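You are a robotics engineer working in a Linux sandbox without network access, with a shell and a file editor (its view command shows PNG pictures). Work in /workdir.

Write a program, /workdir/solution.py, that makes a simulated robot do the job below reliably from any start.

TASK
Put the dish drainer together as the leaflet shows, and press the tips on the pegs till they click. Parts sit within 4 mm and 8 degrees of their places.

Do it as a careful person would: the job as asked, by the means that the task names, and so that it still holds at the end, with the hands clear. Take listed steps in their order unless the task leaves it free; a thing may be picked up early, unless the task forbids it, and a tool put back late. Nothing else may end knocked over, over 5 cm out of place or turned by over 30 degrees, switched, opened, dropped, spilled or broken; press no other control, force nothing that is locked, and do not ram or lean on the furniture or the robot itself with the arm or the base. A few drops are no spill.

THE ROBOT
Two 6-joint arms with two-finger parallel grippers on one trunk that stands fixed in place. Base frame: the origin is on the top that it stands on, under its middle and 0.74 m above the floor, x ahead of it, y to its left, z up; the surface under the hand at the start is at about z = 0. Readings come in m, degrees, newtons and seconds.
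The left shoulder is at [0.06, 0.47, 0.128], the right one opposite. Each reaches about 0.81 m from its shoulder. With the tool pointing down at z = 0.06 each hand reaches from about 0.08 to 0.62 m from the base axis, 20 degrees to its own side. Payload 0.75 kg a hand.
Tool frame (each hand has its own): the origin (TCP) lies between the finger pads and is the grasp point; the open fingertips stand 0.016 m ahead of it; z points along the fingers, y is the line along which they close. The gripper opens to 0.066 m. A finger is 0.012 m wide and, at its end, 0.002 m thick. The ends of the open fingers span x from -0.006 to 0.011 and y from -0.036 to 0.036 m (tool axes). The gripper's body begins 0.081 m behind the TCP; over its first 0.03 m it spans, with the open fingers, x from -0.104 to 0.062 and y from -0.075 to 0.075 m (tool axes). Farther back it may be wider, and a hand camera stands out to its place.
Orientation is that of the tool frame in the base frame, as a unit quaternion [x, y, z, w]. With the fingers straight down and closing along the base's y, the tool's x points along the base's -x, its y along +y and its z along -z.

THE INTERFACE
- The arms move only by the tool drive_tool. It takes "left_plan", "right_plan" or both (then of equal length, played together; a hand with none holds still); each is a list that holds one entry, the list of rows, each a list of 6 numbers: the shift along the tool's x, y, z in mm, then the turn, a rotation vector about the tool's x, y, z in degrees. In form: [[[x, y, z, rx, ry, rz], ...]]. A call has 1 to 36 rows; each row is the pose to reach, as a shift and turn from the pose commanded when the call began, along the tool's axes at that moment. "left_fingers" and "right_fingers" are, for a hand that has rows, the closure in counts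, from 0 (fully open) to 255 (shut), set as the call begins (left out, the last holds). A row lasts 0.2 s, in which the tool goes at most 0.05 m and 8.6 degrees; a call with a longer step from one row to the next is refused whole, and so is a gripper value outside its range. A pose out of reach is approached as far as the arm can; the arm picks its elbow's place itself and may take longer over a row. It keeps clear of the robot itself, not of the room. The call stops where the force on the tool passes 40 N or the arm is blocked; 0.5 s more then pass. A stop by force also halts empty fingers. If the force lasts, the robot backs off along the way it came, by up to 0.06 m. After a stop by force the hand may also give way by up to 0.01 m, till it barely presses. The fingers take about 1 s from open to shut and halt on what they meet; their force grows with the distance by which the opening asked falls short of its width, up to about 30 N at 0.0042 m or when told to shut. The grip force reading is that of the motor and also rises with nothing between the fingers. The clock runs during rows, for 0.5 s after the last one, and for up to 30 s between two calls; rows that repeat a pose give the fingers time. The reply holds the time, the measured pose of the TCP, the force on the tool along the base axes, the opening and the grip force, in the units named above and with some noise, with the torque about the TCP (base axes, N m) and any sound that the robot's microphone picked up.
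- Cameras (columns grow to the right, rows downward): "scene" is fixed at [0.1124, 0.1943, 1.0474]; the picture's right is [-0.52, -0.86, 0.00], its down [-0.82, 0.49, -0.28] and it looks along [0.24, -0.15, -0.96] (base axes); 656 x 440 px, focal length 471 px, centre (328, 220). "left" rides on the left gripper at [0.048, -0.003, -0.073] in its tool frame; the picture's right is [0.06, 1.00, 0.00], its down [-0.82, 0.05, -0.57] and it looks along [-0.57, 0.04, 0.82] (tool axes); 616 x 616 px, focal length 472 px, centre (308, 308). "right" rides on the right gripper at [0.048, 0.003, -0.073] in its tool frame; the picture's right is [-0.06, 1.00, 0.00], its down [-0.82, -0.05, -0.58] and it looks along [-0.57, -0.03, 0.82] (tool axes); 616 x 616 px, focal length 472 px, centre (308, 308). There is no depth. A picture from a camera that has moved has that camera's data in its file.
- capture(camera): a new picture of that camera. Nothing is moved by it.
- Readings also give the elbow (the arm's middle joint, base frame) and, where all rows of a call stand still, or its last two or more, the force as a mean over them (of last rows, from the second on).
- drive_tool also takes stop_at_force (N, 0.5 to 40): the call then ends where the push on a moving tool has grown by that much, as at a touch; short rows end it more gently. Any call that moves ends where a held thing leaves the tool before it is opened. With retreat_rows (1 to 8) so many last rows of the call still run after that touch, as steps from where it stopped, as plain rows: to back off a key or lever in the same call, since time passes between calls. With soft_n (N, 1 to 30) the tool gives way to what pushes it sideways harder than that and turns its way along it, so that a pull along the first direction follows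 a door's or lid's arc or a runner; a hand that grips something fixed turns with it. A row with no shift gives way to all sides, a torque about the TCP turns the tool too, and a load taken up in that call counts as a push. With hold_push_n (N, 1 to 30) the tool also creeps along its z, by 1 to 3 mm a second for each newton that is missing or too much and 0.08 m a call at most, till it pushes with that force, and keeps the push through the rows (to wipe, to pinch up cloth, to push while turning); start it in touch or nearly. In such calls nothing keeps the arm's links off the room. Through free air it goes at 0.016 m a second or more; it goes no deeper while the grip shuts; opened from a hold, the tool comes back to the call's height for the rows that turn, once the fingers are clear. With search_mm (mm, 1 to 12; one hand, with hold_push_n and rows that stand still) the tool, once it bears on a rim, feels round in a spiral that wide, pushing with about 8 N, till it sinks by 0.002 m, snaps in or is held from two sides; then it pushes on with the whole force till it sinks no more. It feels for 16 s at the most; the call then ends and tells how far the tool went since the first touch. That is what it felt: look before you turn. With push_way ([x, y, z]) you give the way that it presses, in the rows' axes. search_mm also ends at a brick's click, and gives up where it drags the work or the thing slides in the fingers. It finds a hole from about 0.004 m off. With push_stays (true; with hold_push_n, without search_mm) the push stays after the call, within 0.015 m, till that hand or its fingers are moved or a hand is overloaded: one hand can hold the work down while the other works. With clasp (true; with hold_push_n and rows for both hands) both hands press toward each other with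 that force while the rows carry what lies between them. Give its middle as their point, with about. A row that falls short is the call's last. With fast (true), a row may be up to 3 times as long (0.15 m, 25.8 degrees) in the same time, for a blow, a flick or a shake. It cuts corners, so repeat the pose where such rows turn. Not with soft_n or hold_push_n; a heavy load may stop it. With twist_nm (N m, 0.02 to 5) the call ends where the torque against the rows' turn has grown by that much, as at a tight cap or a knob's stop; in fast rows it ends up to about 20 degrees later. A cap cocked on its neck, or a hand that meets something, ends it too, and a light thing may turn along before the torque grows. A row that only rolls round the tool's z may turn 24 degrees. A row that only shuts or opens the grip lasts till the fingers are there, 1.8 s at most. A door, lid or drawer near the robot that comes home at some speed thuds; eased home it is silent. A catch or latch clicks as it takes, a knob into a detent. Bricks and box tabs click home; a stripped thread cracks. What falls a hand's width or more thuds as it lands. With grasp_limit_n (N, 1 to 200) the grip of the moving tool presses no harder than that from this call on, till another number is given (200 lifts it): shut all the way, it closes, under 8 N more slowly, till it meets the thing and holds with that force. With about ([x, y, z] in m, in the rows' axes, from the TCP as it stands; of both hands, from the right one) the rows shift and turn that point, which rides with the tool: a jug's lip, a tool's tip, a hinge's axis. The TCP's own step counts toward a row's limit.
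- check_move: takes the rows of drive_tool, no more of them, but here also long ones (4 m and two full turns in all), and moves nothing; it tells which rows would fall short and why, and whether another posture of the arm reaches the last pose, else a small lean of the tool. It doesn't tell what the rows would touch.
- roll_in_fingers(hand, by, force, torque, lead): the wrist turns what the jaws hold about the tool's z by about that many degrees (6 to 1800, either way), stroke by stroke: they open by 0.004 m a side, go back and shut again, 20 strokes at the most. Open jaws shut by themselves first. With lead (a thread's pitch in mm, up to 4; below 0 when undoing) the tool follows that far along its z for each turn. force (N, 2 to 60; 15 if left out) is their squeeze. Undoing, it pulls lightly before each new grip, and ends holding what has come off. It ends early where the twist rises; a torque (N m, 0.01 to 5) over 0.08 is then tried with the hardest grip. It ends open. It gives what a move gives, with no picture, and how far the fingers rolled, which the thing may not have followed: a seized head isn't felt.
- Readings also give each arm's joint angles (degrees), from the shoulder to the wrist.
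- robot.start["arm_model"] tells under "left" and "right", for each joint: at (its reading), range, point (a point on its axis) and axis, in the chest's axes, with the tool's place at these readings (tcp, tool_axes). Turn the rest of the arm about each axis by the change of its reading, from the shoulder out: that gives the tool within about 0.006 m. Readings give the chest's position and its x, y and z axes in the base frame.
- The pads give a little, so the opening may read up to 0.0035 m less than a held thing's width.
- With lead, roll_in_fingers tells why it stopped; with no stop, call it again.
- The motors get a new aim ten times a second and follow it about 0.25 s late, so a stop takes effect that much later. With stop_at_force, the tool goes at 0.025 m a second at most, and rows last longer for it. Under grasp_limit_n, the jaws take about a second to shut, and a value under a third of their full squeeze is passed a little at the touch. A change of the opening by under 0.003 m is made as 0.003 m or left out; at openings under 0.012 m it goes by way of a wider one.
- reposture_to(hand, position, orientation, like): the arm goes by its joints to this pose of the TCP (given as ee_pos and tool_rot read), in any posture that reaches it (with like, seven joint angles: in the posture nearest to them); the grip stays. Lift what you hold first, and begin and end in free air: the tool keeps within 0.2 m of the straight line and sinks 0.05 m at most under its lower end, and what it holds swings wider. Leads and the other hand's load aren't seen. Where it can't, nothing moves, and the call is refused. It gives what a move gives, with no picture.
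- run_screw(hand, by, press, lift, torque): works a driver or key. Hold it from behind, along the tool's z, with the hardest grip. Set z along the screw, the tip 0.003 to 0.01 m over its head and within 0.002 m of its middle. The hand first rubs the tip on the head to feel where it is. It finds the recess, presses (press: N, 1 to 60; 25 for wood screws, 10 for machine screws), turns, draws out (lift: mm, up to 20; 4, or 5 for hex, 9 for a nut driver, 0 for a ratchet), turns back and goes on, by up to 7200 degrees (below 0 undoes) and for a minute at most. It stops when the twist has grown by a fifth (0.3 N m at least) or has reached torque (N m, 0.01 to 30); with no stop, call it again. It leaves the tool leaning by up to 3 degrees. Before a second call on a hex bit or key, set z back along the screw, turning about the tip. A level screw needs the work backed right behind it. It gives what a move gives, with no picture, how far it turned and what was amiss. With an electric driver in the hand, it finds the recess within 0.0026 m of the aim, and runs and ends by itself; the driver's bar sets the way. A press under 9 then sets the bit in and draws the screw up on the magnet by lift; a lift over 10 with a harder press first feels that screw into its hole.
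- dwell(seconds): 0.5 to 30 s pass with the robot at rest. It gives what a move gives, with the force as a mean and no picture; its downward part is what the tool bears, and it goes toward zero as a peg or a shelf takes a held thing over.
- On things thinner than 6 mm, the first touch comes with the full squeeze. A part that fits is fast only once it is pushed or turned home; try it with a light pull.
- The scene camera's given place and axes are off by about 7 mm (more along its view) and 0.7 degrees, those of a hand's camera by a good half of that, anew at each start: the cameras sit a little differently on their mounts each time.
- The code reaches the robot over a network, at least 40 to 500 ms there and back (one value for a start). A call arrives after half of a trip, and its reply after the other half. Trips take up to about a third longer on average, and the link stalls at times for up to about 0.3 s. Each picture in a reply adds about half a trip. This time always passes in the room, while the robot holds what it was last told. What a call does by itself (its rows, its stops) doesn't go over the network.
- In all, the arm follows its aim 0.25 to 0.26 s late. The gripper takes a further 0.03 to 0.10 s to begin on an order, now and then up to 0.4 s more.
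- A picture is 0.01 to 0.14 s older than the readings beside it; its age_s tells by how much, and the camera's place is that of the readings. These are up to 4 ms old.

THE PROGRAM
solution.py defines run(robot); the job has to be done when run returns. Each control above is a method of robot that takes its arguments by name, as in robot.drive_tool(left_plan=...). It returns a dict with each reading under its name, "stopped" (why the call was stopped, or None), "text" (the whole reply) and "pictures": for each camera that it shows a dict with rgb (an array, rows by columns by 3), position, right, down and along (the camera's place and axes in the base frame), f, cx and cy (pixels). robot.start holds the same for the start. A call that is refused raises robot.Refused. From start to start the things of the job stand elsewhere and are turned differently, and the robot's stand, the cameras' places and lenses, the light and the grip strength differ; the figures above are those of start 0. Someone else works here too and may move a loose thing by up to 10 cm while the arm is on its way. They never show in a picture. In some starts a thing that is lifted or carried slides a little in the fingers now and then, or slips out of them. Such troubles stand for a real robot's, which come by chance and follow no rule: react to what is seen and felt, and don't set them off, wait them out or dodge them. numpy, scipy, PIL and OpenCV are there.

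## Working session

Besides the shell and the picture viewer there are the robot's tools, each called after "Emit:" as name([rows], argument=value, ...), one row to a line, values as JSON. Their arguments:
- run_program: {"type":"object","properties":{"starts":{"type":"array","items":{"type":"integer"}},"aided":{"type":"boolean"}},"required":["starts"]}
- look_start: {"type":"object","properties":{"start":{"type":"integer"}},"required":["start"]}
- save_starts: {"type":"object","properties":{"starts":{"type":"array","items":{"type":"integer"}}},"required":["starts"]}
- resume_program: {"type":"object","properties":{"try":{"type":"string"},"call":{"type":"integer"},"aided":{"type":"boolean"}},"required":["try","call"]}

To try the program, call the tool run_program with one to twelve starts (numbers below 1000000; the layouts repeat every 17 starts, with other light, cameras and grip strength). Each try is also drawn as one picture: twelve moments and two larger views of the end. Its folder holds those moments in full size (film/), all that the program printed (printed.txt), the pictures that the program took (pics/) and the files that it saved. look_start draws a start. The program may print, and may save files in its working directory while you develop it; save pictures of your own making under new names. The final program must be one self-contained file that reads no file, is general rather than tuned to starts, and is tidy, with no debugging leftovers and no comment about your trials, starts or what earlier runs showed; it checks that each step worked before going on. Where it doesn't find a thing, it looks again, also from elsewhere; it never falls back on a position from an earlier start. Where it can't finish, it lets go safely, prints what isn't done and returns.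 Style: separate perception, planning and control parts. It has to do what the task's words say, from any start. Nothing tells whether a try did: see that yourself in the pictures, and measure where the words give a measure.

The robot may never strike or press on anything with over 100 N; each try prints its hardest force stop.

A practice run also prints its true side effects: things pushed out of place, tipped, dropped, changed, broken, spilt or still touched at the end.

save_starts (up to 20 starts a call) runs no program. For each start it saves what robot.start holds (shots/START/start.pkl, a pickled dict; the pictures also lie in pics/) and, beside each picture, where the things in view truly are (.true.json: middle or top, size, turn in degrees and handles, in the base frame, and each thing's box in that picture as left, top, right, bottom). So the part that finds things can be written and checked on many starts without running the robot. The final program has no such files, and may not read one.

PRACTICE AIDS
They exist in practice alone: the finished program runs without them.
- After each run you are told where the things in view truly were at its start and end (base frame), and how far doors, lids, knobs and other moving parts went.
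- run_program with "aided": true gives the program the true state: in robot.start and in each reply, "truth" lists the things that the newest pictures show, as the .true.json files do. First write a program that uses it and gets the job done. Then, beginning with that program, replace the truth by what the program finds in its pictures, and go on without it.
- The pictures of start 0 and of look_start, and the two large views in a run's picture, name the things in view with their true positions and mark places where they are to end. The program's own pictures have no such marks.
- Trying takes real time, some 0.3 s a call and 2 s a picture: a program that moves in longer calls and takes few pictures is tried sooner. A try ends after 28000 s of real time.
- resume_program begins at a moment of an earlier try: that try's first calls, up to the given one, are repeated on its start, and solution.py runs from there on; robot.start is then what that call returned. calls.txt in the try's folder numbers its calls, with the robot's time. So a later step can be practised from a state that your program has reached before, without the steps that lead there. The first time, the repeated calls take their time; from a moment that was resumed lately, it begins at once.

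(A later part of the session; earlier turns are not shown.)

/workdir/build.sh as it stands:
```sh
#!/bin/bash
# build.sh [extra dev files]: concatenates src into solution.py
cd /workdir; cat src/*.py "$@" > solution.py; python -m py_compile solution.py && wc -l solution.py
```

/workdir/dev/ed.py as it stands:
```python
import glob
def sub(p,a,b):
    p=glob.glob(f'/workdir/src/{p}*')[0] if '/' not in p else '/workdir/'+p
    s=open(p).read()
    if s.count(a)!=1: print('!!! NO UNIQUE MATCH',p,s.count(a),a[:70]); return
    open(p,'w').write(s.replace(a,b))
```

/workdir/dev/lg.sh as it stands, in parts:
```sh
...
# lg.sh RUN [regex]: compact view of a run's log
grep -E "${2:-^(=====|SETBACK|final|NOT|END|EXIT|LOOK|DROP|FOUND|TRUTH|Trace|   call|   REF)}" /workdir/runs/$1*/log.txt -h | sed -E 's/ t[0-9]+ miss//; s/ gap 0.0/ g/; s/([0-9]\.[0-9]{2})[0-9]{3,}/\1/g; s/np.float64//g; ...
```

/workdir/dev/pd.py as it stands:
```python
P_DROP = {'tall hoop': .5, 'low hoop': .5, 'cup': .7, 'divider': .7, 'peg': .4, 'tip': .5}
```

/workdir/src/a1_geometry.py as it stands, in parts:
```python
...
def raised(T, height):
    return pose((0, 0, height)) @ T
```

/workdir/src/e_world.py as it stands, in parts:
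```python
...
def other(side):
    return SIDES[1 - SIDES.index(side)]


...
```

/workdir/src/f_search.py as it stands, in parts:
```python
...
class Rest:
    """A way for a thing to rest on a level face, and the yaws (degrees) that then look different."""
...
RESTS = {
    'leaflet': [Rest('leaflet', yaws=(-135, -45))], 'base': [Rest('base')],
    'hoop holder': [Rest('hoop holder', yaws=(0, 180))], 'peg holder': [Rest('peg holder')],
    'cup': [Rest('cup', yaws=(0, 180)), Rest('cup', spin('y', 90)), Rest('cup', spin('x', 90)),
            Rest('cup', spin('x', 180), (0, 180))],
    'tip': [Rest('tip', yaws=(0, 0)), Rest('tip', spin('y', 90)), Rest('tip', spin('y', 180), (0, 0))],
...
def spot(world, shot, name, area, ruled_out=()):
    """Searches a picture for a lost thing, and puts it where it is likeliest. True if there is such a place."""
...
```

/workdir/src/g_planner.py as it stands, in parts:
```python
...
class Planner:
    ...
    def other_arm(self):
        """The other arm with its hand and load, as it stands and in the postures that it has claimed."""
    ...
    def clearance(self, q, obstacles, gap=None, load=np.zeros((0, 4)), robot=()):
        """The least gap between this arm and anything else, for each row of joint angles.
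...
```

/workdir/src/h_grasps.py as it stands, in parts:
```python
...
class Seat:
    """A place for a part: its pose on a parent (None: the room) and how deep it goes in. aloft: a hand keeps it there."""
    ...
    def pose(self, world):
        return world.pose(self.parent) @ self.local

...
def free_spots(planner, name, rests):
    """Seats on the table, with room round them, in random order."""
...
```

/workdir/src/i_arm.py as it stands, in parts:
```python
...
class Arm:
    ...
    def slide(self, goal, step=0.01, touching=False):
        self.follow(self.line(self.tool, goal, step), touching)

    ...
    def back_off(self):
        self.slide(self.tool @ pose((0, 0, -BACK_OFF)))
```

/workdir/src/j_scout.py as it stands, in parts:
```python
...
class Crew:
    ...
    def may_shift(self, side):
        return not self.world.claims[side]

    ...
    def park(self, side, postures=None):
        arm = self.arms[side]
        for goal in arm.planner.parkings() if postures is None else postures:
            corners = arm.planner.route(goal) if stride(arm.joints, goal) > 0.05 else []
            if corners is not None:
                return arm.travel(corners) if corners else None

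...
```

View /workdir/runs/032_start44/film.png

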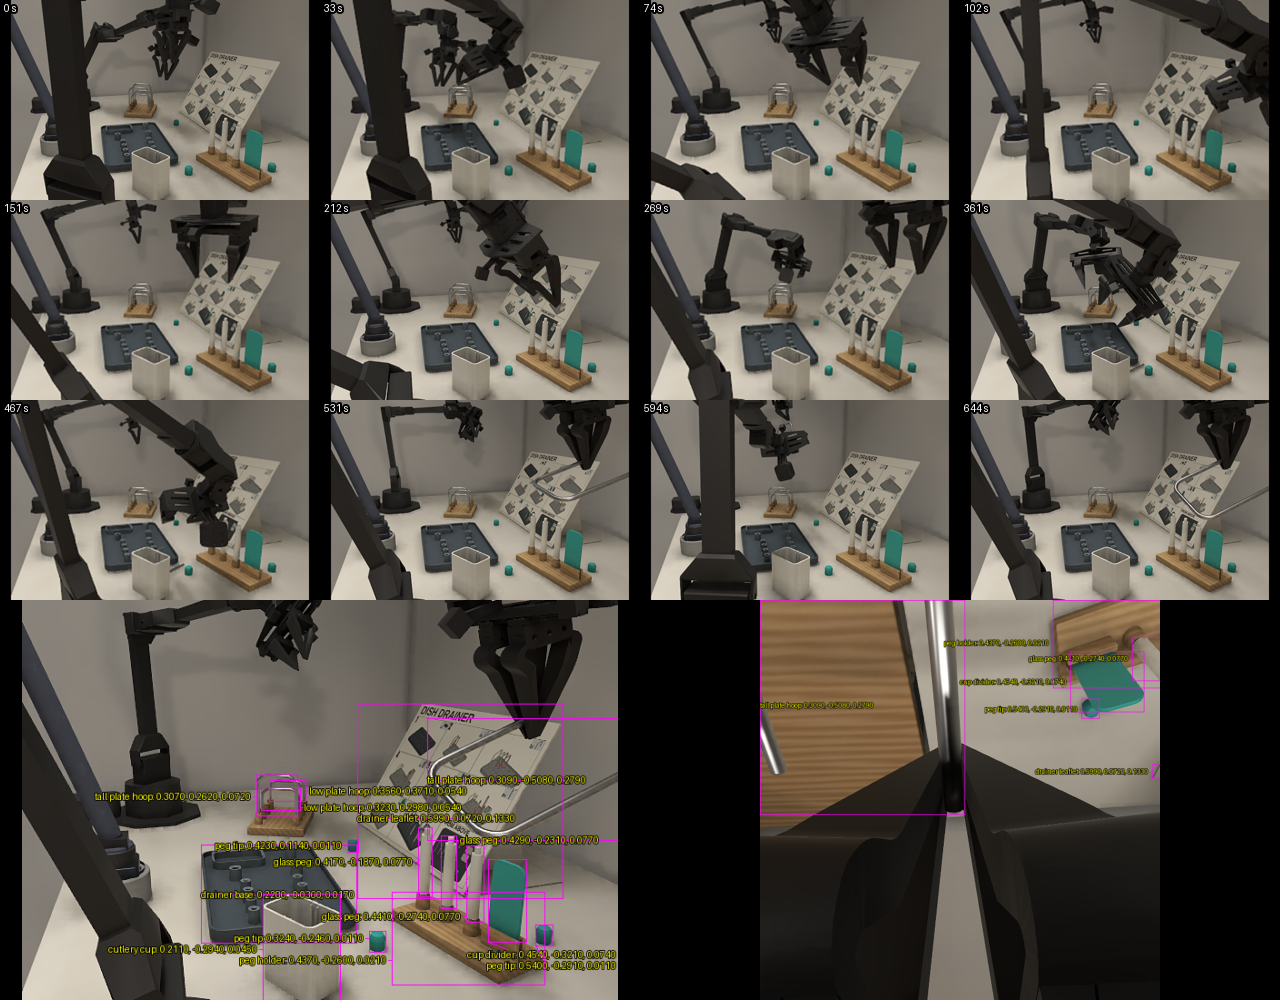

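```bash
cd /workdir; grep -vE '^     (pic|search)' runs/032_start44/log.txt | sed -n '/===== hoop 3 left/,$p' | sed -E 's/ t[0-9]+ miss//; s/([0-9]\.[0-9]{2})[0-9]{3,}/\1/g; s/  +/ /g' | cut -c1-170 | head -90; cat dev/see.py | head -30; cat dev/mont.py
```

```text
===== hoop 3 left to base pitch 38 cost 1.3
 at c120 [-1.41 -0.03 0.08] [ 0.1 -0. 0.2] F [0.1, -1.1, 2.2] gap 0.0237
 closed c121 [-1.59 -0.13 -0.81] [-0. 0.2 -0. ] F [-0.4, 0.1, 3.2] gap 0.0029
 rel sd [0.17 0.11 0.19] {'base': [0.58, 0.59], 'hoop 3': [0.59, 0.57]}
 over c130 [-0.58 -0.55 3.23] [-0.2 0.1 0. ] F [4.7, -15.3, -0.4] gap 0.0028
 tap c131 [-0.65 0.43 -8.16] [-0.1 0.2 0.2] F [-0.2, 0.1, 3.0] gap 0.0028
 down c132 [-0.64 -1.93 -1.21] [-0.3 0.2 -0.1] F [0.2, -1.7, 4.3] gap 0.0028
 rel sd [0.47 0.4 0.27] {'base': [0.58, None, 0.45, None], 'hoop 3': [0.55, 0.65, 0.68, 0.62]}
 foot c137 [-1.26 -0.29 -0.64] [ 1.2 -0.1 0. ] F [0.2, -1.7, 4.3] gap 0.0028
 upright c140 [ 0.13 -0.04 2.79] [-0. 0.2 -0.1] F [-4.3, 9.1, -4.1] gap 0.0027
final hoop 3 [0.26, 0] 1.7 mm 2.2 deg
 call 145 drive_tool None ['heard: thud']
 check hoop 3 [0.0, 0.0]
 check hoop 3 [0.0, 0.0]
SETBACK 152 the hoop 3 isn't where it was
 check base [0.65]
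 check hoop 3 [0.0, 0.46]
===== hoop 3 right to base pitch 0 cost 0.1
 at c170 [ 0.07 1.26 -0.81] [ 0.2 -0.1 0. ] F [-0.4, 1.6, 3.0] gap 0.0243
 closed c171 [-0.33 0.66 -1.6 ] [0.2 0. 0.2] F [-0.5, -0.1, 2.4] gap 0.0
SETBACK 171 the hoop 3 isn't where it was
 check base [0.64]
 check hoop 3 [0.0, 0.0]
 check hoop 3 [0.0, 0.38]
 check hoop 3 [0.0, 0.0]
 check hoop 3 [0.42]
 check hoop 3 [0.0, 0.0]
 check hoop 3 [0.72]
 check hoop 3 [0.65]
 check hoop 3 [0.72]
FOUND [('hoop 3', array([ 263., -190., 14.]), 90)]
===== hoop 3 right to aloft pitch 90 cost 5.1
 at c219 [ 0.36 0.89 -0.41] [ 0.1 -0. 0. ] F [1.7, 1.2, 4.0] gap 0.0242
 closed c221 [-0.72 1.19 -1.31] [0.1 0.1 0.2] F [1.9, 3.4, 2.8] gap 0.0045
 rel sd [0.79 0.9 0.76] {'hoop 3': [0.0, None, 0.60, None]}
 rel sd [0.75 0.62 0.62] {'hoop 3': [0.67, None, 0.61]}
===== hoop 3 left to base pitch 54 cost 4.0
SETBACK 243 there is no free way to the hoop 3
===== hoop 3 right to aloft pitch 92 cost 2.0
 rel sd [0.86 0.74 0.64] {'hoop 3': [0.74, None, 0.65, None]}
===== hoop 3 left to base pitch 38 cost 3.5
SETBACK 260 there is no free way to the hoop 3
===== hoop 3 right to aloft pitch 93 cost 2.8
 rel sd [0.82 0.6 0.66] {'hoop 3': [0.48, None, 0.60, 0.75]}
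 rel sd [0.76 0.6 0.64] {'hoop 3': [0.62, 0.58]}
===== hoop 3 left to base pitch 38 cost 3.3
SETBACK 282 there is no free way to the hoop 3
===== hoop 3 right to aloft pitch 95 cost 1.5
 rel sd [0.72 0.65 0.6 ] {'hoop 3': [0.70, 0.78]}
===== hoop 3 left to base pitch 39 cost 3.8
SETBACK 294 there is no free way to the hoop 3
NOT FINISHED there is no free way to the hoop 3
SETBACK 294 there is no place to set the hoop 3 down
SETBACK 295 there is no place to set the hoop 3 down
SETBACK 296 there is no place to set the hoop 3 down
NOT FINISHED there is no place to set the hoop 3 down
END real 506 sim 644 calls 296 pics 105
# see.py RUN pics... [-k scale] [-c kind] [-n] : overlays of fitted poses -> v/a.png
import sys
from lib import *
def runpath(r): return sorted(glob.glob(f'/workdir/runs/{r}*'))[0]
def getshot(run,meta):
    n,p,cam,blk,T=meta[:5]
    S=Shot(dict(p,rgb=cv2.imread(f'{run}/s{n:03d}.png')[...,::-1].copy())); S.blocked=cv2.imdecode(blk,0); S.camera=cam; S.number=n; S.T=T
    return S
if __name__=='__main__':
    a=sys.argv[1:]; opt={}
    for f in ('-k','-c','-cols','-w'):
        if f in a: i=a.index(f); opt[f]=a[i+1]; del a[i:i+2]
    plain='-n' in a; a=[x for x in a if x!='-n']
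    run=runpath(a[0]); META,SEEN=pickle.load(open(run+'/seen.pkl','rb')); M={m[0]:m for m in META}; ims=[]
    for n in map(int,a[1:]):
        S=getshot(run,M[n]); its={}
        for s in SEEN:
            if s[0]==n: its[(s[1],tuple(s[2][:3,3].round(2)))]=s
        its=list(its.values()); k=float(opt.get('-k',1))
        c=[s for s in its if s[1]==opt.get('-c')]
        if c:
            uv=S.project(apply(c[-1][4],SHAPES[c[-1][1]].vertices)); mid=(uv.min(0)+uv.max(0))/2; h=max(40,(uv.max(0)-uv.min(0)).max()*.65); W=int(opt.get('-w',400)); k=W/(2*h)
        im=overlay(S,[] if plain else [(SHAPES[s[1]],s[4]) for s in its],k,.7) if k>=1 else cv2.resize(overlay(S,[] if plain else [(SHAPES[s[1]],s[4]) for s in its],1,.7),None,fx=k,fy=k,interpolation=cv2.INTER_AREA)
        if c: im=cv2.warpAffine(im,np.array([[1,0,W/2-mid[0]*k],[0,1,W/2-mid[1]*k]]).round(),(W,W))
        cv2.putText(im,str(n),(3,14),0,.5,(255,255,0),1); ims.append(im)
    save(grid(ims,int(opt.get('-cols',3))))
import sys,glob
from PIL import Image, ImageDraw
def mont(files,out,cols=3,size=None,crop=None):
    ims=[Image.open(f).convert('RGB') for f in files]
    if crop: ims=[i.crop(crop) for i in ims]
    if size: ims=[i.resize((size,int(size*i.height/i.width)),Image.LANCZOS) for i in ims]
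    w=max(i.width for i in ims); h=max(i.height for i in ims)
    W=Image.new('RGB',(w*min(cols,len(ims)),h*((len(ims)+cols-1)//cols)))
    for k,i in enumerate(ims):
        ImageDraw.Draw(i).text((3,3),files[k].split('/')[-1],fill=(255,0,0))
        W.paste(i,((k%cols)*w,(k//cols)*h))
    W.save(out)
if __name__=='__main__':
    import argparse
    a=argparse.ArgumentParser(); a.add_argument('f',nargs='+'); a.add_argument('-c',type=int,default=3); a.add_argument('-s',type=int); a.add_argument('-o',default='v/a.png'); a.add_argument('-k',type=int,nargs=4)
    a=a.parse_args(); mont(a.f,a.o,a.c,a.s,a.k)
```

```bash
cd /workdir/dev; python see.py 032_start44 48 49 50 51 -n; sed -n '136,148p' ../runs/032_start44/calls.txt | cut -c1-200
```

```text
136 314.9 s capture
137 315.4 s capture
138 316.8 s drive_tool
139 317.8 s drive_tool
140 318.9 s drive_tool
141 320.1 s drive_tool
142 322.2 s drive_tool
143 322.4 s capture
144 322.9 s capture
145 327.9 s drive_tool
146 328.0 s capture
147 332.4 s drive_tool
148 332.6 s capture
```

View /workdir/v/a.png

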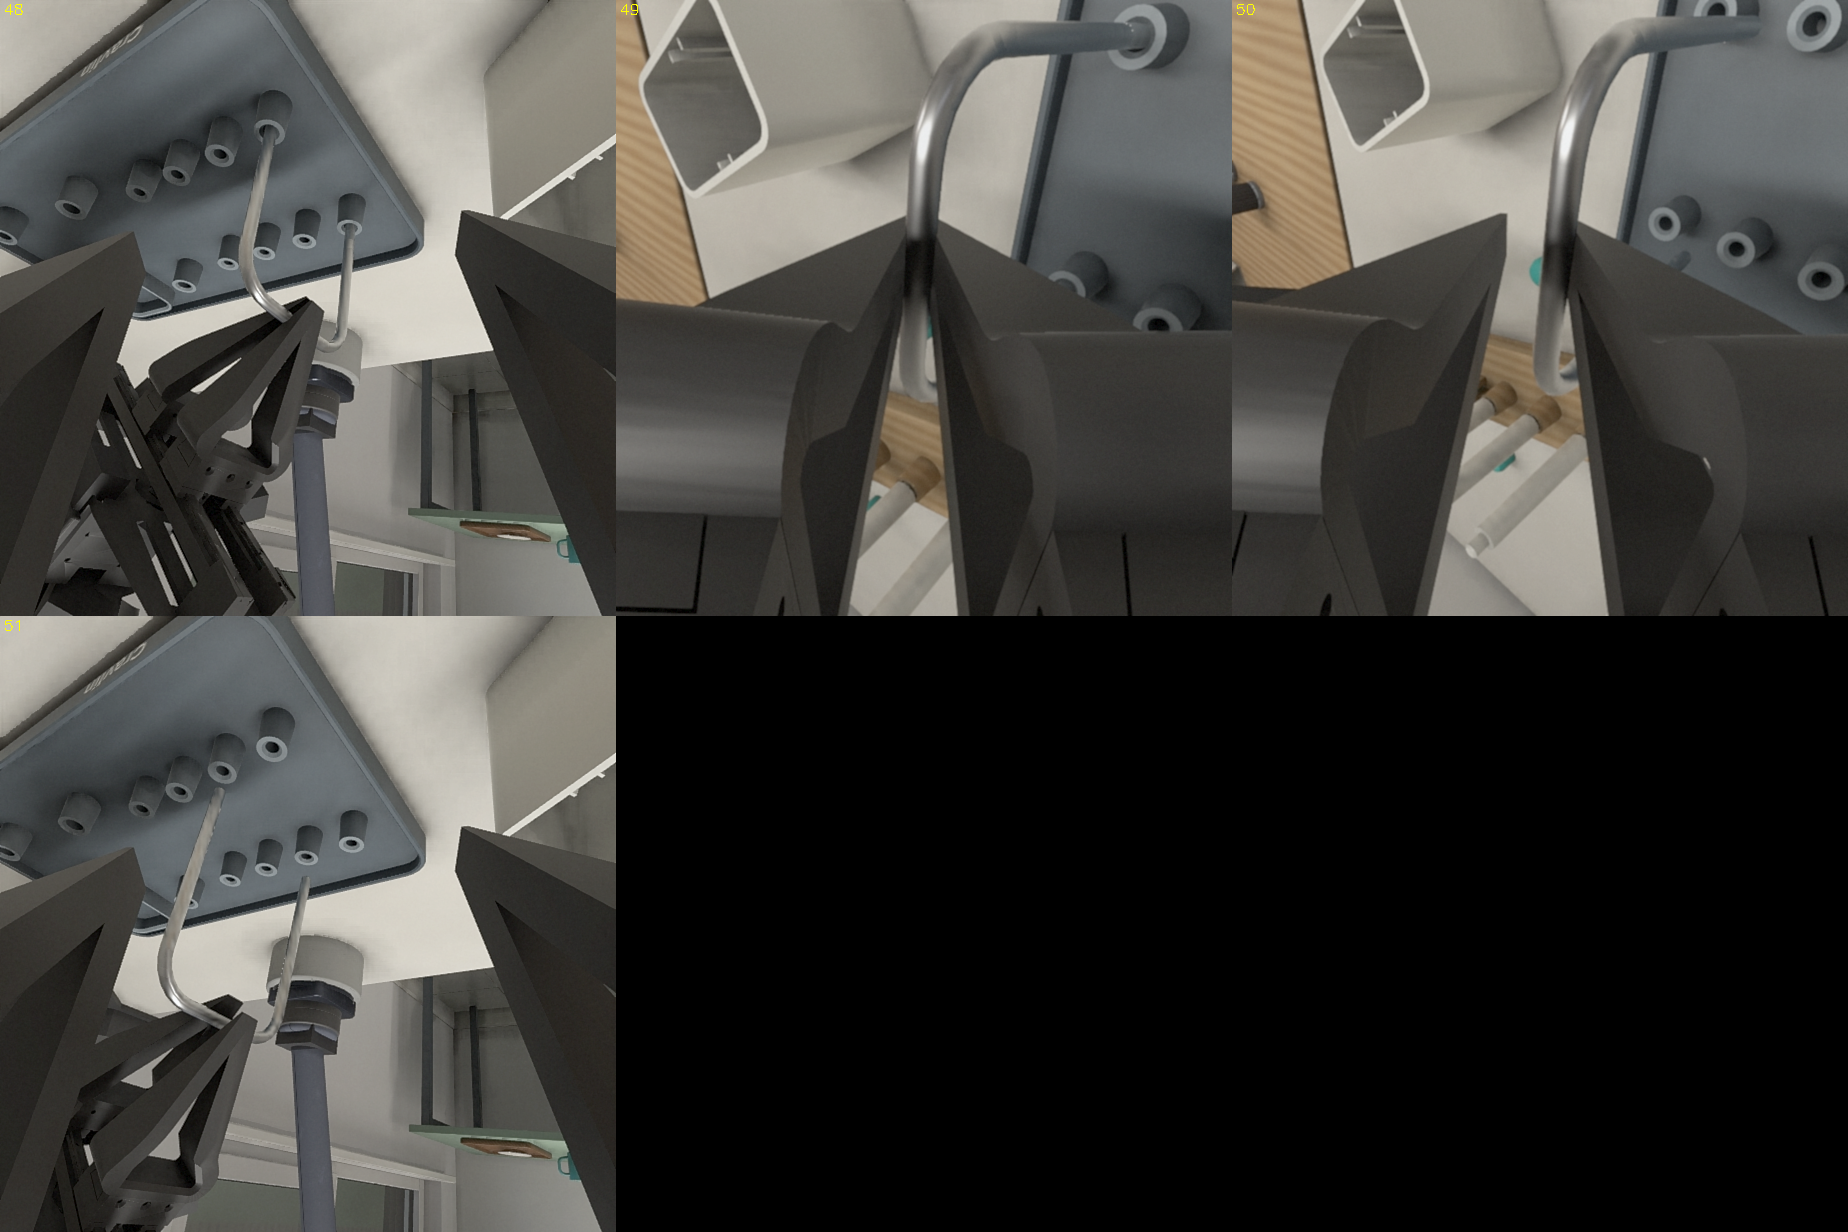

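```bash
cd /workdir; cat dev/x1.py; ls runs/032_start44/ck*; sed -n '1,3p' runs/032_start44/calls.txt; grep -n "CHECKPOINT" runs/032_start44/log.txt
```

```text
def run(robot):
    open('/workdir/dev/resume.txt','w').write('/workdir/runs/029_start37/ck382.pkl')
    job=make_job(robot); arm=job.crew.arms['right']; ROB[0].n=404
    M,C=pickle.load(open('/workdir/runs/029_start37/moves.pkl','rb')); aims={c[0]:c[4] for c in C}
    arm.aim=aims[404].copy()
    def pic(n): cv2.imwrite(f'p{n}.png',np.hstack([robot.capture(camera=c)['pictures'][c]['rgb'][...,::-1] for c in ('left','right')]))
    def go(n,aim=None):
        arm.send([aims[n] if aim is None else aim]*2); r=arm.reply
        print(n,(np.array(r['right_ee_pos'])*1000).round(1),r['right_force'],r['right_finger_gap'],'SNAP' if 'snap' in r['text'] else '')
        return 'snap' in r['text']
    pic(0)
    for rep in range(3):
        go(401); go(400); go(0,arm.linkage.solve(raised(arm.linkage.tool(aims[400]),0.006))); pic(rep+1); go(400)
        if any(go(n) for n in (401,402,403,404)):break
        if arm.reply['right_ee_pos'][2]<0.151:
            any(go(n) for n in (405,406,407)); break
    pic(9)
runs/032_start44/ck114.pkl
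1 3.9 s drive_tool
2 4.8 s reposture_to
3 7.7 s drive_tool
118:CHECKPOINT 114 real 204 sim 275
```

```bash
cd /workdir; cat > solution.py <<'E'
import numpy as np, cv2
def run(robot):
    ims=[]
    def pic(tag):
        a=np.hstack([robot.capture(camera=c)['pictures'][c]['rgb'][:400,150:470,::-1] for c in ('left','right')]).copy()
        cv2.putText(a,tag,(5,20),0,.7,(0,0,255),2); ims.append(a)
    def mv(z,**k):
        n=max(1,int(abs(z)/5))
        r=robot.drive_tool(left_plan=[[[0,0,z*(i+1)/n,0,0,0] for i in range(n)]+[[0,0,z,0,0,0]]],**k); print(z,k,r['left_ee_pos'],r['left_force'],r['left_finger_gap'],r['stopped'])
    mv(0,left_fingers=int(round(255*(1-0.0127/0.066)))); pic('open')
    mv(-12); pic('-12')
    mv(12+6); pic('+6')
    mv(-18); pic('-12')
    mv(12+12); pic('+12')
    mv(-24); pic('-12')
    cv2.imwrite('m.png',np.vstack([np.hstack(ims[:3]),np.hstack(ims[3:])]))
E
```

```text
(no output)
```

Emit:
resume_program(try="032_start44", call=140)

```text
start 44: the program ran to its end; ended at 331 s after 18 calls; force stops 0; side effects: none; picture: runs/033_start44/film.png
truly, at the start (base frame, m): drainer base middle [0.228, -0.036, 0.017], turned 87.0 degrees; tall plate hoop middle [0.34, 0.335, 0.072], turned -114.0 degrees; tall plate hoop middle [0.308, 0.262, 0.072], turned -114.0 degrees; low plate hoop middle [0.356, 0.372, 0.054], turned -114.0 degrees; low plate hoop middle [0.324, 0.298, 0.054], turned -114.0 degrees; glass peg middle [0.417, -0.187, 0.077], turned -75.0 degrees; glass peg middle [0.429, -0.231, 0.077], turned -75.0 degrees; glass peg middle [0.441, -0.274, 0.077], turned -75.0 degrees; cutlery cup middle [0.211, -0.294, 0.045], turned 29.0 degrees; cup divider middle [0.454, -0.321, 0.074], turned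 -75.0 degrees; peg tip middle [0.324, -0.246, 0.011], turned -88.0 degrees; peg tip middle [0.423, 0.114, 0.011], turned -12.0 degrees; peg tip middle [0.54, -0.291, 0.011], turned -87.0 degrees; drainer leaflet middle [0.599, 0.072, 0.133], turned -88.0 degrees; peg holder middle [0.437, -0.26, 0.021], turned -75.0 degrees; hoop holder middle [0.332, 0.317, 0.021], turned -114.0 degrees
truly, at the end (base frame, m): drainer base middle [0.228, -0.036, 0.017], turned 87.0 degrees; tall plate hoop middle [0.222, -0.163, 0.068], turned -93.0 degrees; tall plate hoop middle [0.307, 0.262, 0.072], turned -114.0 degrees; low plate hoop middle [0.356, 0.371, 0.054], turned -114.0 degrees; glass peg middle [0.417, -0.187, 0.077], turned -75.0 degrees; glass peg middle [0.429, -0.231, 0.077], turned -75.0 degrees; glass peg middle [0.441, -0.274, 0.077], turned -75.0 degrees; cutlery cup middle [0.211, -0.294, 0.045], turned 29.0 degrees; cup divider middle [0.454, -0.321, 0.074], turned -75.0 degrees; peg tip middle [0.324, -0.246, 0.011], turned -88.0 degrees; peg tip middle [0.423, 0.114, 0.011], turned -12.0 degrees; peg tip middle [0.54, -0.291, 0.011], turned -87.0 degrees; peg holder middle [0.437, -0.26, 0.021], turned -75.0 degrees; drainer leaflet middle [0.599, 0.072, 0.133], turned -88.0 degrees
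0 {'left_fingers': 206} [0.2216, -0.1626, 0.1198] [2.1, -6.4, 0.8] 0.0128 None
-12 {} [0.222, -0.1571, 0.125] [4.5, -15.6, -0.4] 0.0127 None
18 {} [0.2243, -0.1633, 0.1227] [-5.4, 13.4, -1.1] 0.0127 None
-18 {} [0.2218, -0.1557, 0.1246] [3.2, -14.1, -1.2] 0.0127 None
24 {} [0.2258, -0.1664, 0.1181] [-3.3, 11.6, -1.1] 0.0127 None
-24 {} [0.2229, -0.1558, 0.1231] [4.7, -16.6, 0.2] 0.0127 None
```

View /workdir/runs/033_start44/m.png

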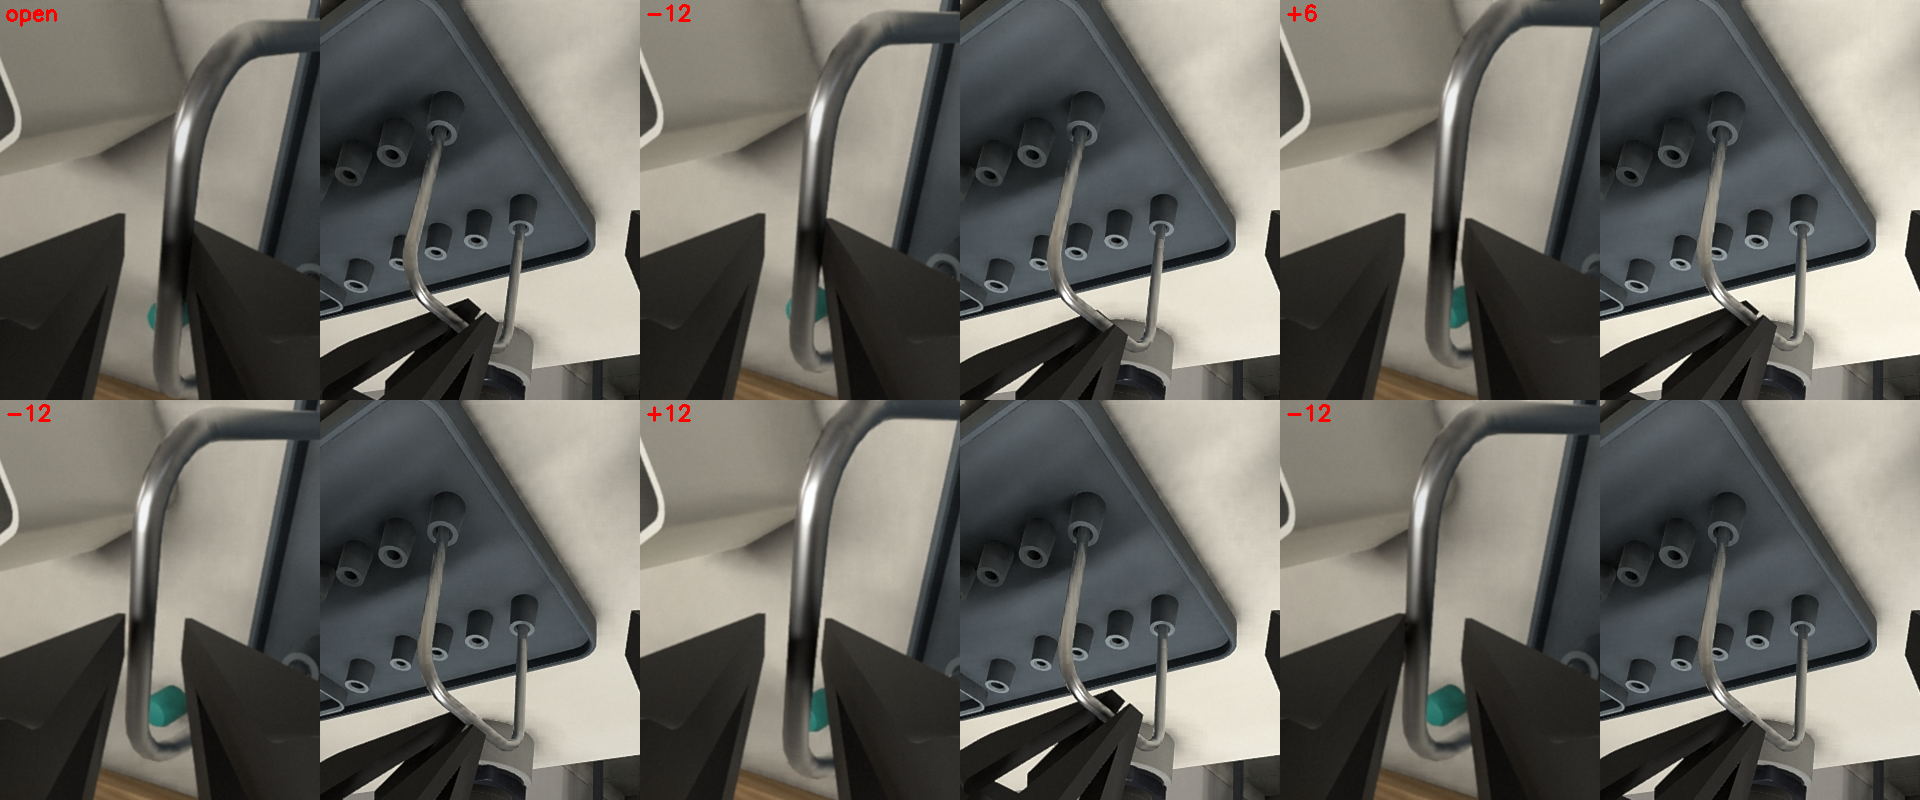

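```bash
ls /workdir/runs/033_start44
```

```text
calls.txt
film
film.png
m.png
pics
printed.txt
solution.py
```

```bash
cd /workdir/dev; PYTHONPATH=. python - <<'E'
from ed import sub
sub('j_', '''        if arm.planner.clearance(q, [], robot=arm.planner.other_arm()).min() < arm.planner.clearance(q, []).min():
            self.park(other(side))''', '''        in_the_way = arm.planner.clearance(q, [], robot=arm.planner.other_arm()).min() < arm.planner.clearance(q, []).min()
        if in_the_way and self.may_shift(other(side)):
            self.park(other(side))''')
sub('k_', '''        if self.snaps:
            self.wipe_off()
        self.arm.back_off()

    def wipe_off(self):
        """A pressed tip may cling to a finger and lift its peg. A stroke down along the peg frees it."""
        arm, world, start = self.arm, self.world, self.arm.tool
        for depth''', '''        if self.seat.parent:
            self.wipe_off()
        self.arm.back_off()

    def wipe_off(self):
        """A part may cling to an open finger and be lifted out again, a tip with its peg. A stroke onward frees it."""
        arm, world, start = self.arm, self.world, self.arm.tool
        if not self.snaps:
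            return arm.slide(start @ pose((0, 0, 0.005)), 0.003, touching=True)
        for depth''')
sub('h_', '''    for seat in [*home, *free_spots(planner, name, [Rest(kind), *RESTS[kind]])]:
''', '''    table = [Seat(None, raised(spot.local, 0.004)) for spot in free_spots(planner, name, [Rest(kind), *RESTS[kind]])]
    for seat in home + table:
''')
E
grep -n "finger_balls" -A14 ../src/b_shapes.py | head -40; cat lib.py | head -50
```

```text
338:def finger_balls(gap):
339-    levels = np.array([15.5, 11, 6, 0, -7, -15, -24, -34, -44, -54, -64])
340-    sections = np.array([np.interp(-levels, -FINGER[:, 0], column) for column in FINGER.T]).T
341-    rings = np.vstack([finger_rings(gap, side, sections) for side in (1, -1)])
342-    points = np.concatenate([rings, (rings + rings[:, ::-1])[:, :2] / 2], 1).reshape(-1, 3) * MM
343-    return np.c_[points, 0.5 * MM + 0.02 * (FINGERTIP_Z - points[:, 2])]
import glob,os
os.environ.setdefault('OMP_NUM_THREADS','1')
from u import *
for _f in sorted(glob.glob('/workdir/src/*.py')): exec(compile(open(_f).read(),_f,'exec'))
def overlay(shot,items,k=1,gam=.7,covers=()):
    im=cv2.resize((255*(shot.rgb/255.)**gam).astype('u1'),None,fx=k,fy=k,interpolation=cv2.INTER_CUBIC)
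    for j,(shape,M) in enumerate(items):
        e=Edges(shot,shape,M,[it for i,it in enumerate(items) if i!=j]+list(covers),1200)
        for u,v in (shot.project(apply(M,e.points))+.5)*k-.5: cv2.circle(im,(int(round(u)),int(round(v))),0 if k<2 else 1,[(255,0,0),(0,160,255),(255,0,255),(255,255,0)][j%4],-1)
    return im
def readT(r,s): return pose(r[s+'_ee_pos'],Rot.from_quat(r[s+'_tool_rot']).as_matrix())
KIND = {'drainer base': 'base', 'tall plate hoop': 'tall hoop', 'low plate hoop': 'low hoop', 'glass peg': 'peg', 'cutlery cup': 'cup', 'cup divider': 'divider', 'peg tip': 'tip', 'peg holder': 'peg holder', 'hoop holder': 'hoop holder', 'drainer leaflet': 'leaflet'}
def truth(s):
    out=[]
    for cam in ('scene','left','right'):
        for t in json.load(open(f'/workdir/shots/{s}/pics/000_{cam}.true.json'))['things']:
            if not any(o['name']==t['name'] and o['centre']==t['centre'] for o in out): out.append(t)
    return out
class Fake:
    def __init__(s,n): s.start=pickle.load(open(f'/workdir/shots/{n}/start.pkl','rb'))
def trueworld(s):
    job=Job(Dummy(Fake(s).start)); world=job.world; n=0
    things=truth(s)
    if s==12: things=things+[dict(name='hoop holder',centre=[.286,.331],yaw=-77),dict(name='peg holder',centre=[.434,-.251],yaw=-92)]
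    for t in things:
        k = KIND.get(t['name']); T = upright(*t['centre'][:2], t['yaw'])
        if k in ('base', 'hoop holder', 'peg holder', 'cup', 'leaflet'): world.add(k, k, None, T, flat_spread(1, .5))
        if k == 'tip': n += 1; world.add('tip %d' % n, k, None, T, flat_spread(1, 0))
    world.lost.clear(); world.kinds.update({'hoop 1':'low hoop','hoop 3':'low hoop'})
    for side in SIDES: world.belief.angles[side]=np.radians([0,-100,85,0,90,0])
    return job
def note(*a): print(*a)
class Dummy:
    Refused=RuntimeError
    def __init__(s,start): s.start=start
def loadck(path):
    state=pickle.load(open(glob.glob('/workdir/runs/'+path)[0],'rb'))
    job=Job(Dummy(state['start'])); vars(job.world.belief).update(state['belief']); vars(job.world).update(state['world'])
    job.fitted=state['fitted']
    return job
```

```bash
cd /workdir; cat > solution.py <<'E'
import numpy as np, cv2
def run(robot):
    ims=[]
    def pic(tag):
        a=np.hstack([robot.capture(camera=c)['pictures'][c]['rgb'][:400,150:470,::-1] for c in ('left','right')]).copy()
        cv2.putText(a,tag,(5,20),0,.7,(0,0,255),2); ims.append(cv2.resize(a,None,fx=.6,fy=.6,interpolation=cv2.INTER_AREA))
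    def mv(z,**k):
        n=max(1,int(abs(z)/3))
        r=robot.drive_tool(left_plan=[[[0,0,z*(i+1)/n,0,0,0] for i in range(n)]+[[0,0,z,0,0,0]]],**k); print(z,k,r['left_ee_pos'],r['left_force'],r['left_finger_gap'],r['stopped'])
    mv(0,left_fingers=int(round(255*(1-0.0127/0.066)))); pic('open')
    mv(7); pic('+7')
    mv(-30); pic('-23')
    cv2.imwrite('m.png',np.hstack(ims))
E
```

```text
(no output)
```

Emit:
resume_program(try="032_start44", call=140)

```text
start 44: the program ran to its end; ended at 326 s after 9 calls; force stops 0; side effects: none; picture: runs/034_start44/film.png
truly, at the start (base frame, m): drainer base middle [0.228, -0.036, 0.017], turned 87.0 degrees; tall plate hoop middle [0.34, 0.335, 0.072], turned -114.0 degrees; tall plate hoop middle [0.308, 0.262, 0.072], turned -114.0 degrees; low plate hoop middle [0.356, 0.372, 0.054], turned -114.0 degrees; low plate hoop middle [0.324, 0.298, 0.054], turned -114.0 degrees; glass peg middle [0.417, -0.187, 0.077], turned -75.0 degrees; glass peg middle [0.429, -0.231, 0.077], turned -75.0 degrees; glass peg middle [0.441, -0.274, 0.077], turned -75.0 degrees; cutlery cup middle [0.211, -0.294, 0.045], turned 29.0 degrees; cup divider middle [0.454, -0.321, 0.074], turned -75.0 degrees; peg tip middle [0.324, -0.246, 0.011], turned -88.0 degrees; peg tip middle [0.423, 0.114, 0.011], turned -12.0 degrees; peg tip middle [0.54, -0.291, 0.011], turned -87.0 degrees; drainer leaflet middle [0.599, 0.072, 0.133], turned -88.0 degrees; peg holder middle [0.437, -0.26, 0.021], turned -75.0 degrees; hoop holder middle [0.332, 0.317, 0.021], turned -114.0 degrees
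truly, at the end (base frame, m): drainer base middle [0.228, -0.036, 0.017], turned 87.0 degrees; tall plate hoop middle [0.222, -0.16, 0.068], turned -93.0 degrees; tall plate hoop middle [0.307, 0.262, 0.072], turned -114.0 degrees; low plate hoop middle [0.356, 0.371, 0.054], turned -114.0 degrees; low plate hoop middle [0.323, 0.298, 0.054], turned -114.0 degrees; glass peg middle [0.417, -0.187, 0.077], turned -75.0 degrees; glass peg middle [0.429, -0.231, 0.077], turned -75.0 degrees; glass peg middle [0.441, -0.274, 0.077], turned -75.0 degrees; cutlery cup middle [0.211, -0.294, 0.045], turned 29.0 degrees; cup divider middle [0.454, -0.321, 0.074], turned -75.0 degrees; peg tip middle [0.324, -0.246, 0.011], turned -88.0 degrees; peg tip middle [0.423, 0.114, 0.011], turned -12.0 degrees; peg tip middle [0.54, -0.291, 0.011], turned -87.0 degrees; peg holder middle [0.437, -0.26, 0.021], turned -75.0 degrees; drainer leaflet middle [0.599, 0.072, 0.133], turned -88.0 degrees
0 {'left_fingers': 206} [0.2216, -0.1626, 0.1198] [2.1, -6.4, 0.8] 0.0128 None
7 {} [0.2224, -0.1656, 0.1202] [-4.2, 15.3, -1.8] 0.0128 None
-30 {} [0.2226, -0.1494, 0.1332] [4.1, -15.2, 0.0] 0.0127 None
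```

```bash
cd /workdir; ./build.sh dev/harness.py dev/drops.py dev/pd.py
```

```text
2738 solution.py
```

Emit:
run_program(starts=[1700,1701,1703,1707], aided=true)

```text
start 1700: the program ran to its end; ended at 1659 s after 788 calls; force stops 0; side effects: none; picture: runs/035_start1700/film.png
truly, at the start (base frame, m): drainer base middle [0.345, 0.037, 0.017], turned -157.0 degrees; tall plate hoop middle [0.42, 0.382, 0.072], turned -116.0 degrees; tall plate hoop middle [0.384, 0.31, 0.072], turned -116.0 degrees; low plate hoop middle [0.438, 0.418, 0.054], turned -116.0 degrees; low plate hoop middle [0.402, 0.346, 0.054], turned -116.0 degrees; glass peg middle [0.407, -0.178, 0.077], turned -85.0 degrees; glass peg middle [0.41, -0.223, 0.077], turned -85.0 degrees; glass peg middle [0.414, -0.268, 0.077], turned -85.0 degrees; cutlery cup middle [0.247, -0.42, 0.045], turned 122.0 degrees; cup divider middle [0.418, -0.317, 0.074], turned -85.0 degrees; peg tip middle [0.147, -0.214, 0.011], turned -70.0 degrees; peg tip middle [0.323, -0.193, 0.011], turned 118.0 degrees; peg tip middle [0.53, -0.335, 0.011], turned 127.0 degrees; peg holder middle [0.413, -0.253, 0.021], turned -85.0 degrees; drainer leaflet middle [0.671, 0.061, 0.133], turned -91.0 degrees; hoop holder middle [0.411, 0.364, 0.021], turned -116.0 degrees
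truly, at the end (base frame, m): drainer base middle [0.345, 0.037, 0.017], turned -157.0 degrees; tall plate hoop middle [0.428, 0.072, 0.068], turned 23.0 degrees; tall plate hoop middle [0.463, 0.087, 0.068], turned -157.0 degrees; low plate hoop middle [0.369, 0.047, 0.05], turned -156.0 degrees; low plate hoop middle [0.401, 0.033, 0.017], turned 171.0 degrees; glass peg middle [0.337, -0.021, 0.073], turned -68.0 degrees; glass peg middle [0.298, 0.071, 0.073], turned -99.0 degrees; glass peg middle [0.222, 0.045, 0.073], turned -111.0 degrees; cutlery cup middle [0.263, -0.039, 0.059], turned -157.0 degrees; cup divider middle [0.536, -0.285, 0.002], turned 122.0 degrees; peg tip middle [0.331, 0.066, 0.025], turned -71.0 degrees; peg tip middle [0.318, -0.06, 0.024], turned 138.0 degrees; peg tip middle [0.222, 0.045, 0.133], turned 105.0 degrees; hoop holder middle [0.41, 0.364, 0.021], turned -116.0 degrees; peg holder middle [0.407, -0.255, 0.021], turned -85.0 degrees; carbon cartridge middle [0.4, -0.745, 0.056], turned -90.0 degrees
Setback: the hoop 3 has left the fingers.
Setback: the hoop 2 has left the fingers.
Setback: no hand can bring the low hoop to its place.
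Setback: no hand can bring the low hoop to its place.
Setback: no hand can bring the low hoop to its place.
Setback: no hand can bring the low hoop to its place.
Setback: no hand can bring the low hoop to its place.
Setback: the cup has left the fingers.
Setback: no hand can bring the cup to its place.
Setback: no hand can bring the cup to its place.
Setback: the divider has left the fingers.
Setback: the divider isn't where it was.
Setback: the divider isn't where it was.
Setback: the divider isn't where it was.
Setback: the divider isn't where it was.
Setback: the divider isn't where it was.
Setback: the peg 3 has left the fingers.
Setback: the peg 2 has left the fingers.
Setback: the tip 2 has left the fingers.
Setback: no hand can bring the tip to its place.
Setback: no hand can bring the tip to its place.
Setback: no hand can bring the tip to its place.
Setback: no hand can bring the tip to its place.
Setback: no hand can bring the tip to its place.
Setback: the tip 1 has left the fingers.
Setback: no hand can bring the tip to its place.
Setback: no hand can bring the tip to its place.
Setback: no hand can bring the tip to its place.
Setback: no hand can bring the tip to its place.
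Setback: no hand can bring the tip to its place.
Setback: the tip 3 has left the fingers.

start 1701: the program ran to its end; ended at 1063 s after 497 calls; force stops 0; side effects: none; picture: runs/035_start1701/film.png
truly, at the start (base frame, m): drainer base middle [0.241, 0.068, 0.017], turned 162.0 degrees; tall plate hoop middle [0.453, 0.335, 0.072], turned -89.0 degrees; tall plate hoop middle [0.455, 0.255, 0.072], turned -89.0 degrees; low plate hoop middle [0.452, 0.375, 0.054], turned -89.0 degrees; low plate hoop middle [0.454, 0.295, 0.054], turned -89.0 degrees; glass peg middle [0.487, -0.121, 0.077], turned -91.0 degrees; glass peg middle [0.486, -0.166, 0.077], turned -91.0 degrees; glass peg middle [0.485, -0.211, 0.077], turned -91.0 degrees; cutlery cup middle [0.261, -0.344, 0.045], turned 122.0 degrees; cup divider middle [0.484, -0.26, 0.074], turned -91.0 degrees; peg tip middle [0.262, -0.472, 0.011], turned 91.0 degrees; peg tip middle [0.41, -0.11, 0.011], turned -75.0 degrees; peg tip middle [0.426, -0.423, 0.011], turned -1.0 degrees; peg holder middle [0.485, -0.196, 0.021], turned -91.0 degrees; drainer leaflet middle [0.648, 0.141, 0.133], turned -84.0 degrees; hoop holder middle [0.453, 0.315, 0.021], turned -89.0 degrees
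truly, at the end (base frame, m): drainer base middle [0.241, 0.068, 0.017], turned 162.0 degrees; tall plate hoop middle [0.362, 0.028, 0.068], turned 162.0 degrees; tall plate hoop middle [0.325, 0.04, 0.068], turned 162.0 degrees; low plate hoop middle [0.457, 0.029, 0.003], turned 105.0 degrees; low plate hoop middle [0.266, 0.06, 0.05], turned 161.0 degrees; glass peg middle [0.197, 0.03, 0.073], turned -49.0 degrees; glass peg middle [0.228, 0.124, 0.073], turned -49.0 degrees; glass peg middle [0.155, 0.155, 0.073], turned -34.0 degrees; cutlery cup middle [0.13, 0.066, 0.059], turned 162.0 degrees; cup divider middle [0.129, 0.066, 0.074], turned -18.0 degrees; peg tip middle [0.154, 0.155, 0.133], turned 27.0 degrees; peg tip middle [0.197, 0.03, 0.133], turned -139.0 degrees; peg tip middle [0.228, 0.125, 0.133], turned -80.0 degrees; hoop holder middle [0.452, 0.316, 0.021], turned -89.0 degrees; carbon cartridge middle [0.4, -0.745, 0.056], turned -90.0 degrees; peg holder middle [0.485, -0.195, 0.021], turned -92.0 degrees
Setback: the hoop 4 has left the fingers.
Setback: no hand can bring the low hoop to its place.
Setback: no hand can bring the low hoop to its place.
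Setback: no hand can bring the low hoop to its place.
Setback: no hand can bring the low hoop to its place.
Setback: no hand can bring the low hoop to its place.

start 1703: the program ran to its end; ended at 1235 s after 700 calls; force stops 0; side effects: none; picture: runs/035_start1703/film.png
truly, at the start (base frame, m): drainer base middle [0.302, -0.012, 0.017], turned -90.0 degrees; tall plate hoop middle [0.342, 0.349, 0.072], turned -109.0 degrees; tall plate hoop middle [0.316, 0.274, 0.072], turned -109.0 degrees; low plate hoop middle [0.355, 0.387, 0.054], turned -109.0 degrees; low plate hoop middle [0.329, 0.312, 0.054], turned -109.0 degrees; glass peg middle [0.504, -0.176, 0.077], turned -88.0 degrees; glass peg middle [0.506, -0.221, 0.077], turned -88.0 degrees; glass peg middle [0.508, -0.266, 0.077], turned -88.0 degrees; cutlery cup middle [0.214, -0.391, 0.045], turned 32.0 degrees; cup divider middle [0.51, -0.315, 0.074], turned -88.0 degrees; peg tip middle [0.417, -0.386, 0.011], turned 167.0 degrees; peg tip middle [0.379, -0.5, 0.011], turned -91.0 degrees; peg tip middle [0.37, -0.232, 0.011], turned -178.0 degrees; carbon cartridge middle [0.4, -0.795, 0.056], turned -90.0 degrees; sediment cartridge middle [0.38, -0.865, 0.056], turned -90.0 degrees; mineral cartridge middle [0.36, -0.935, 0.056], turned -90.0 degrees
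truly, at the end (base frame, m): drainer base middle [0.302, -0.012, 0.017], turned -90.0 degrees; tall plate hoop middle [0.301, 0.115, 0.068], turned 90.0 degrees; tall plate hoop middle [0.301, 0.079, 0.068], turned -90.0 degrees; low plate hoop middle [0.302, 0.047, 0.05], turned 90.0 degrees; low plate hoop middle [0.302, 0.014, 0.05], turned -90.0 degrees; glass peg middle [0.351, -0.042, 0.073], turned -62.0 degrees; glass peg middle [0.252, -0.042, 0.073], turned -74.0 degrees; glass peg middle [0.247, -0.123, 0.073], turned -35.0 degrees; cutlery cup middle [0.341, -0.118, 0.059], turned 90.0 degrees; cup divider middle [0.341, -0.118, 0.074], turned 90.0 degrees; peg tip middle [0.351, -0.042, 0.133], turned 178.0 degrees; peg tip middle [0.247, -0.123, 0.133], turned 12.0 degrees; peg tip middle [0.252, -0.042, 0.133], turned -101.0 degrees; hoop holder middle [0.332, 0.332, 0.021], turned -108.0 degrees; peg holder middle [0.505, -0.252, 0.021], turned -88.0 degrees; carbon cartridge middle [0.4, -0.795, 0.056], turned -90.0 degrees
Setback: the hoop 3 has left the fingers.
Setback: the hoop 1 has left the fingers.
Setback: the hoop 4 has left the fingers.
Setback: the cup isn't where it was.
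Setback: the cup has left the fingers.
Setback: the right arm stopped: stopped in row 6 (right hand): the held thing left the tool; the commanded pose is now the measured one.
Setback: the divider has left the fingers.
Setback: the peg 3 has left the fingers.
Setback: the tip 3 has left the fingers.
Setback: the tip 1 has left the fingers.

start 1707: the program ran to its end; ended at 3110 s after 1306 calls; force stops 0; side effects: none; picture: runs/035_start1707/film.png
truly, at the start (base frame, m): drainer base middle [0.319, 0.035, 0.017], turned -91.0 degrees; tall plate hoop middle [0.274, 0.372, 0.072], turned -81.0 degrees; low plate hoop middle [0.267, 0.412, 0.054], turned -81.0 degrees; low plate hoop middle [0.281, 0.333, 0.054], turned -81.0 degrees; glass peg middle [0.429, -0.197, 0.077], turned -65.0 degrees; glass peg middle [0.448, -0.238, 0.077], turned -65.0 degrees; glass peg middle [0.468, -0.278, 0.077], turned -65.0 degrees; cutlery cup middle [0.173, -0.339, 0.045], turned 85.0 degrees; cup divider middle [0.489, -0.323, 0.074], turned -65.0 degrees; peg tip middle [0.501, -0.114, 0.011], turned -166.0 degrees; peg tip middle [0.175, -0.171, 0.011], turned -88.0 degrees; peg tip middle [0.311, -0.241, 0.011], turned 133.0 degrees; hoop holder middle [0.277, 0.352, 0.021], turned -81.0 degrees; drainer leaflet middle [0.637, 0.094, 0.133], turned -90.0 degrees; peg holder middle [0.461, -0.265, 0.021], turned -65.0 degrees
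truly, at the end (base frame, m): drainer base middle [0.319, 0.035, 0.017], turned -91.0 degrees; tall plate hoop middle [0.478, -0.059, 0.003], turned 82.0 degrees; tall plate hoop middle [0.32, 0.124, 0.068], turned -91.0 degrees; low plate hoop middle [0.397, -0.104, 0.018], turned 131.0 degrees; low plate hoop middle [0.334, -0.105, 0.027], turned -58.0 degrees; glass peg middle [0.269, 0.006, 0.073], turned -10.0 degrees; glass peg middle [0.262, -0.075, 0.073], turned -76.0 degrees; glass peg middle [0.368, 0.004, 0.073], turned -81.0 degrees; cutlery cup middle [0.351, -0.069, 0.07], turned -108.0 degrees; cup divider middle [0.324, -0.172, 0.002], turned 73.0 degrees; peg tip middle [0.368, 0.004, 0.133], turned -153.0 degrees; peg tip middle [0.269, 0.006, 0.133], turned -179.0 degrees; peg tip middle [0.262, -0.075, 0.133], turned -154.0 degrees; hoop holder middle [0.276, 0.353, 0.021], turned -81.0 degrees; carbon cartridge middle [0.4, -0.745, 0.056], turned -90.0 degrees; peg holder middle [0.457, -0.268, 0.021], turned -65.0 degrees
Setback: the hoop 3 has left the fingers.
Setback: the hoop 3 isn't where it was.
Setback: the hoop 3 isn't where it was.
Setback: the hoop 3 isn't where it was.
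Setback: no hand can bring the tall hoop to its place.
Setback: no hand can bring the tall hoop to its place.
Setback: the hoop 4 keeps sliding in the fingers.
Setback: the hoop 4 has gone down beside its seat.
Setback: the hoop 4 has gone down beside its seat.
Setback: the hoop 4 isn't where it was.
Setback: the hoop 4 isn't where it was.
Setback: the hoop 4 has gone down beside its seat.
Setback: the hoop 2 has left the fingers.
Setback: the hoop 2 isn't where it was.
Setback: the hoop 2 isn't where it was.
Setback: the hoop 2 can't be seated as it lies in the fingers.
Setback: the cup has left the fingers.
Setback: the cup doesn't go into its seat.
Setback: the cup doesn't go into its seat.
Setback: the cup doesn't go into its seat.
Setback: the cup can't be brought over its seat.
Setback: the cup can't be brought over its seat.
Setback: the divider has left the fingers.
Setback: no hand can bring the divider to its place.
Setback: no hand can bring the divider to its place.
Setback: no hand can bring the divider to its place.
Setback: no hand can bring the divider to its place.
Setback: no hand can bring the divider to its place.
Setback: the peg 1 has left the fingers.
Setback: the tip 3 has left the fingers.
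Setback: the tip 2 has left the fingers.
```

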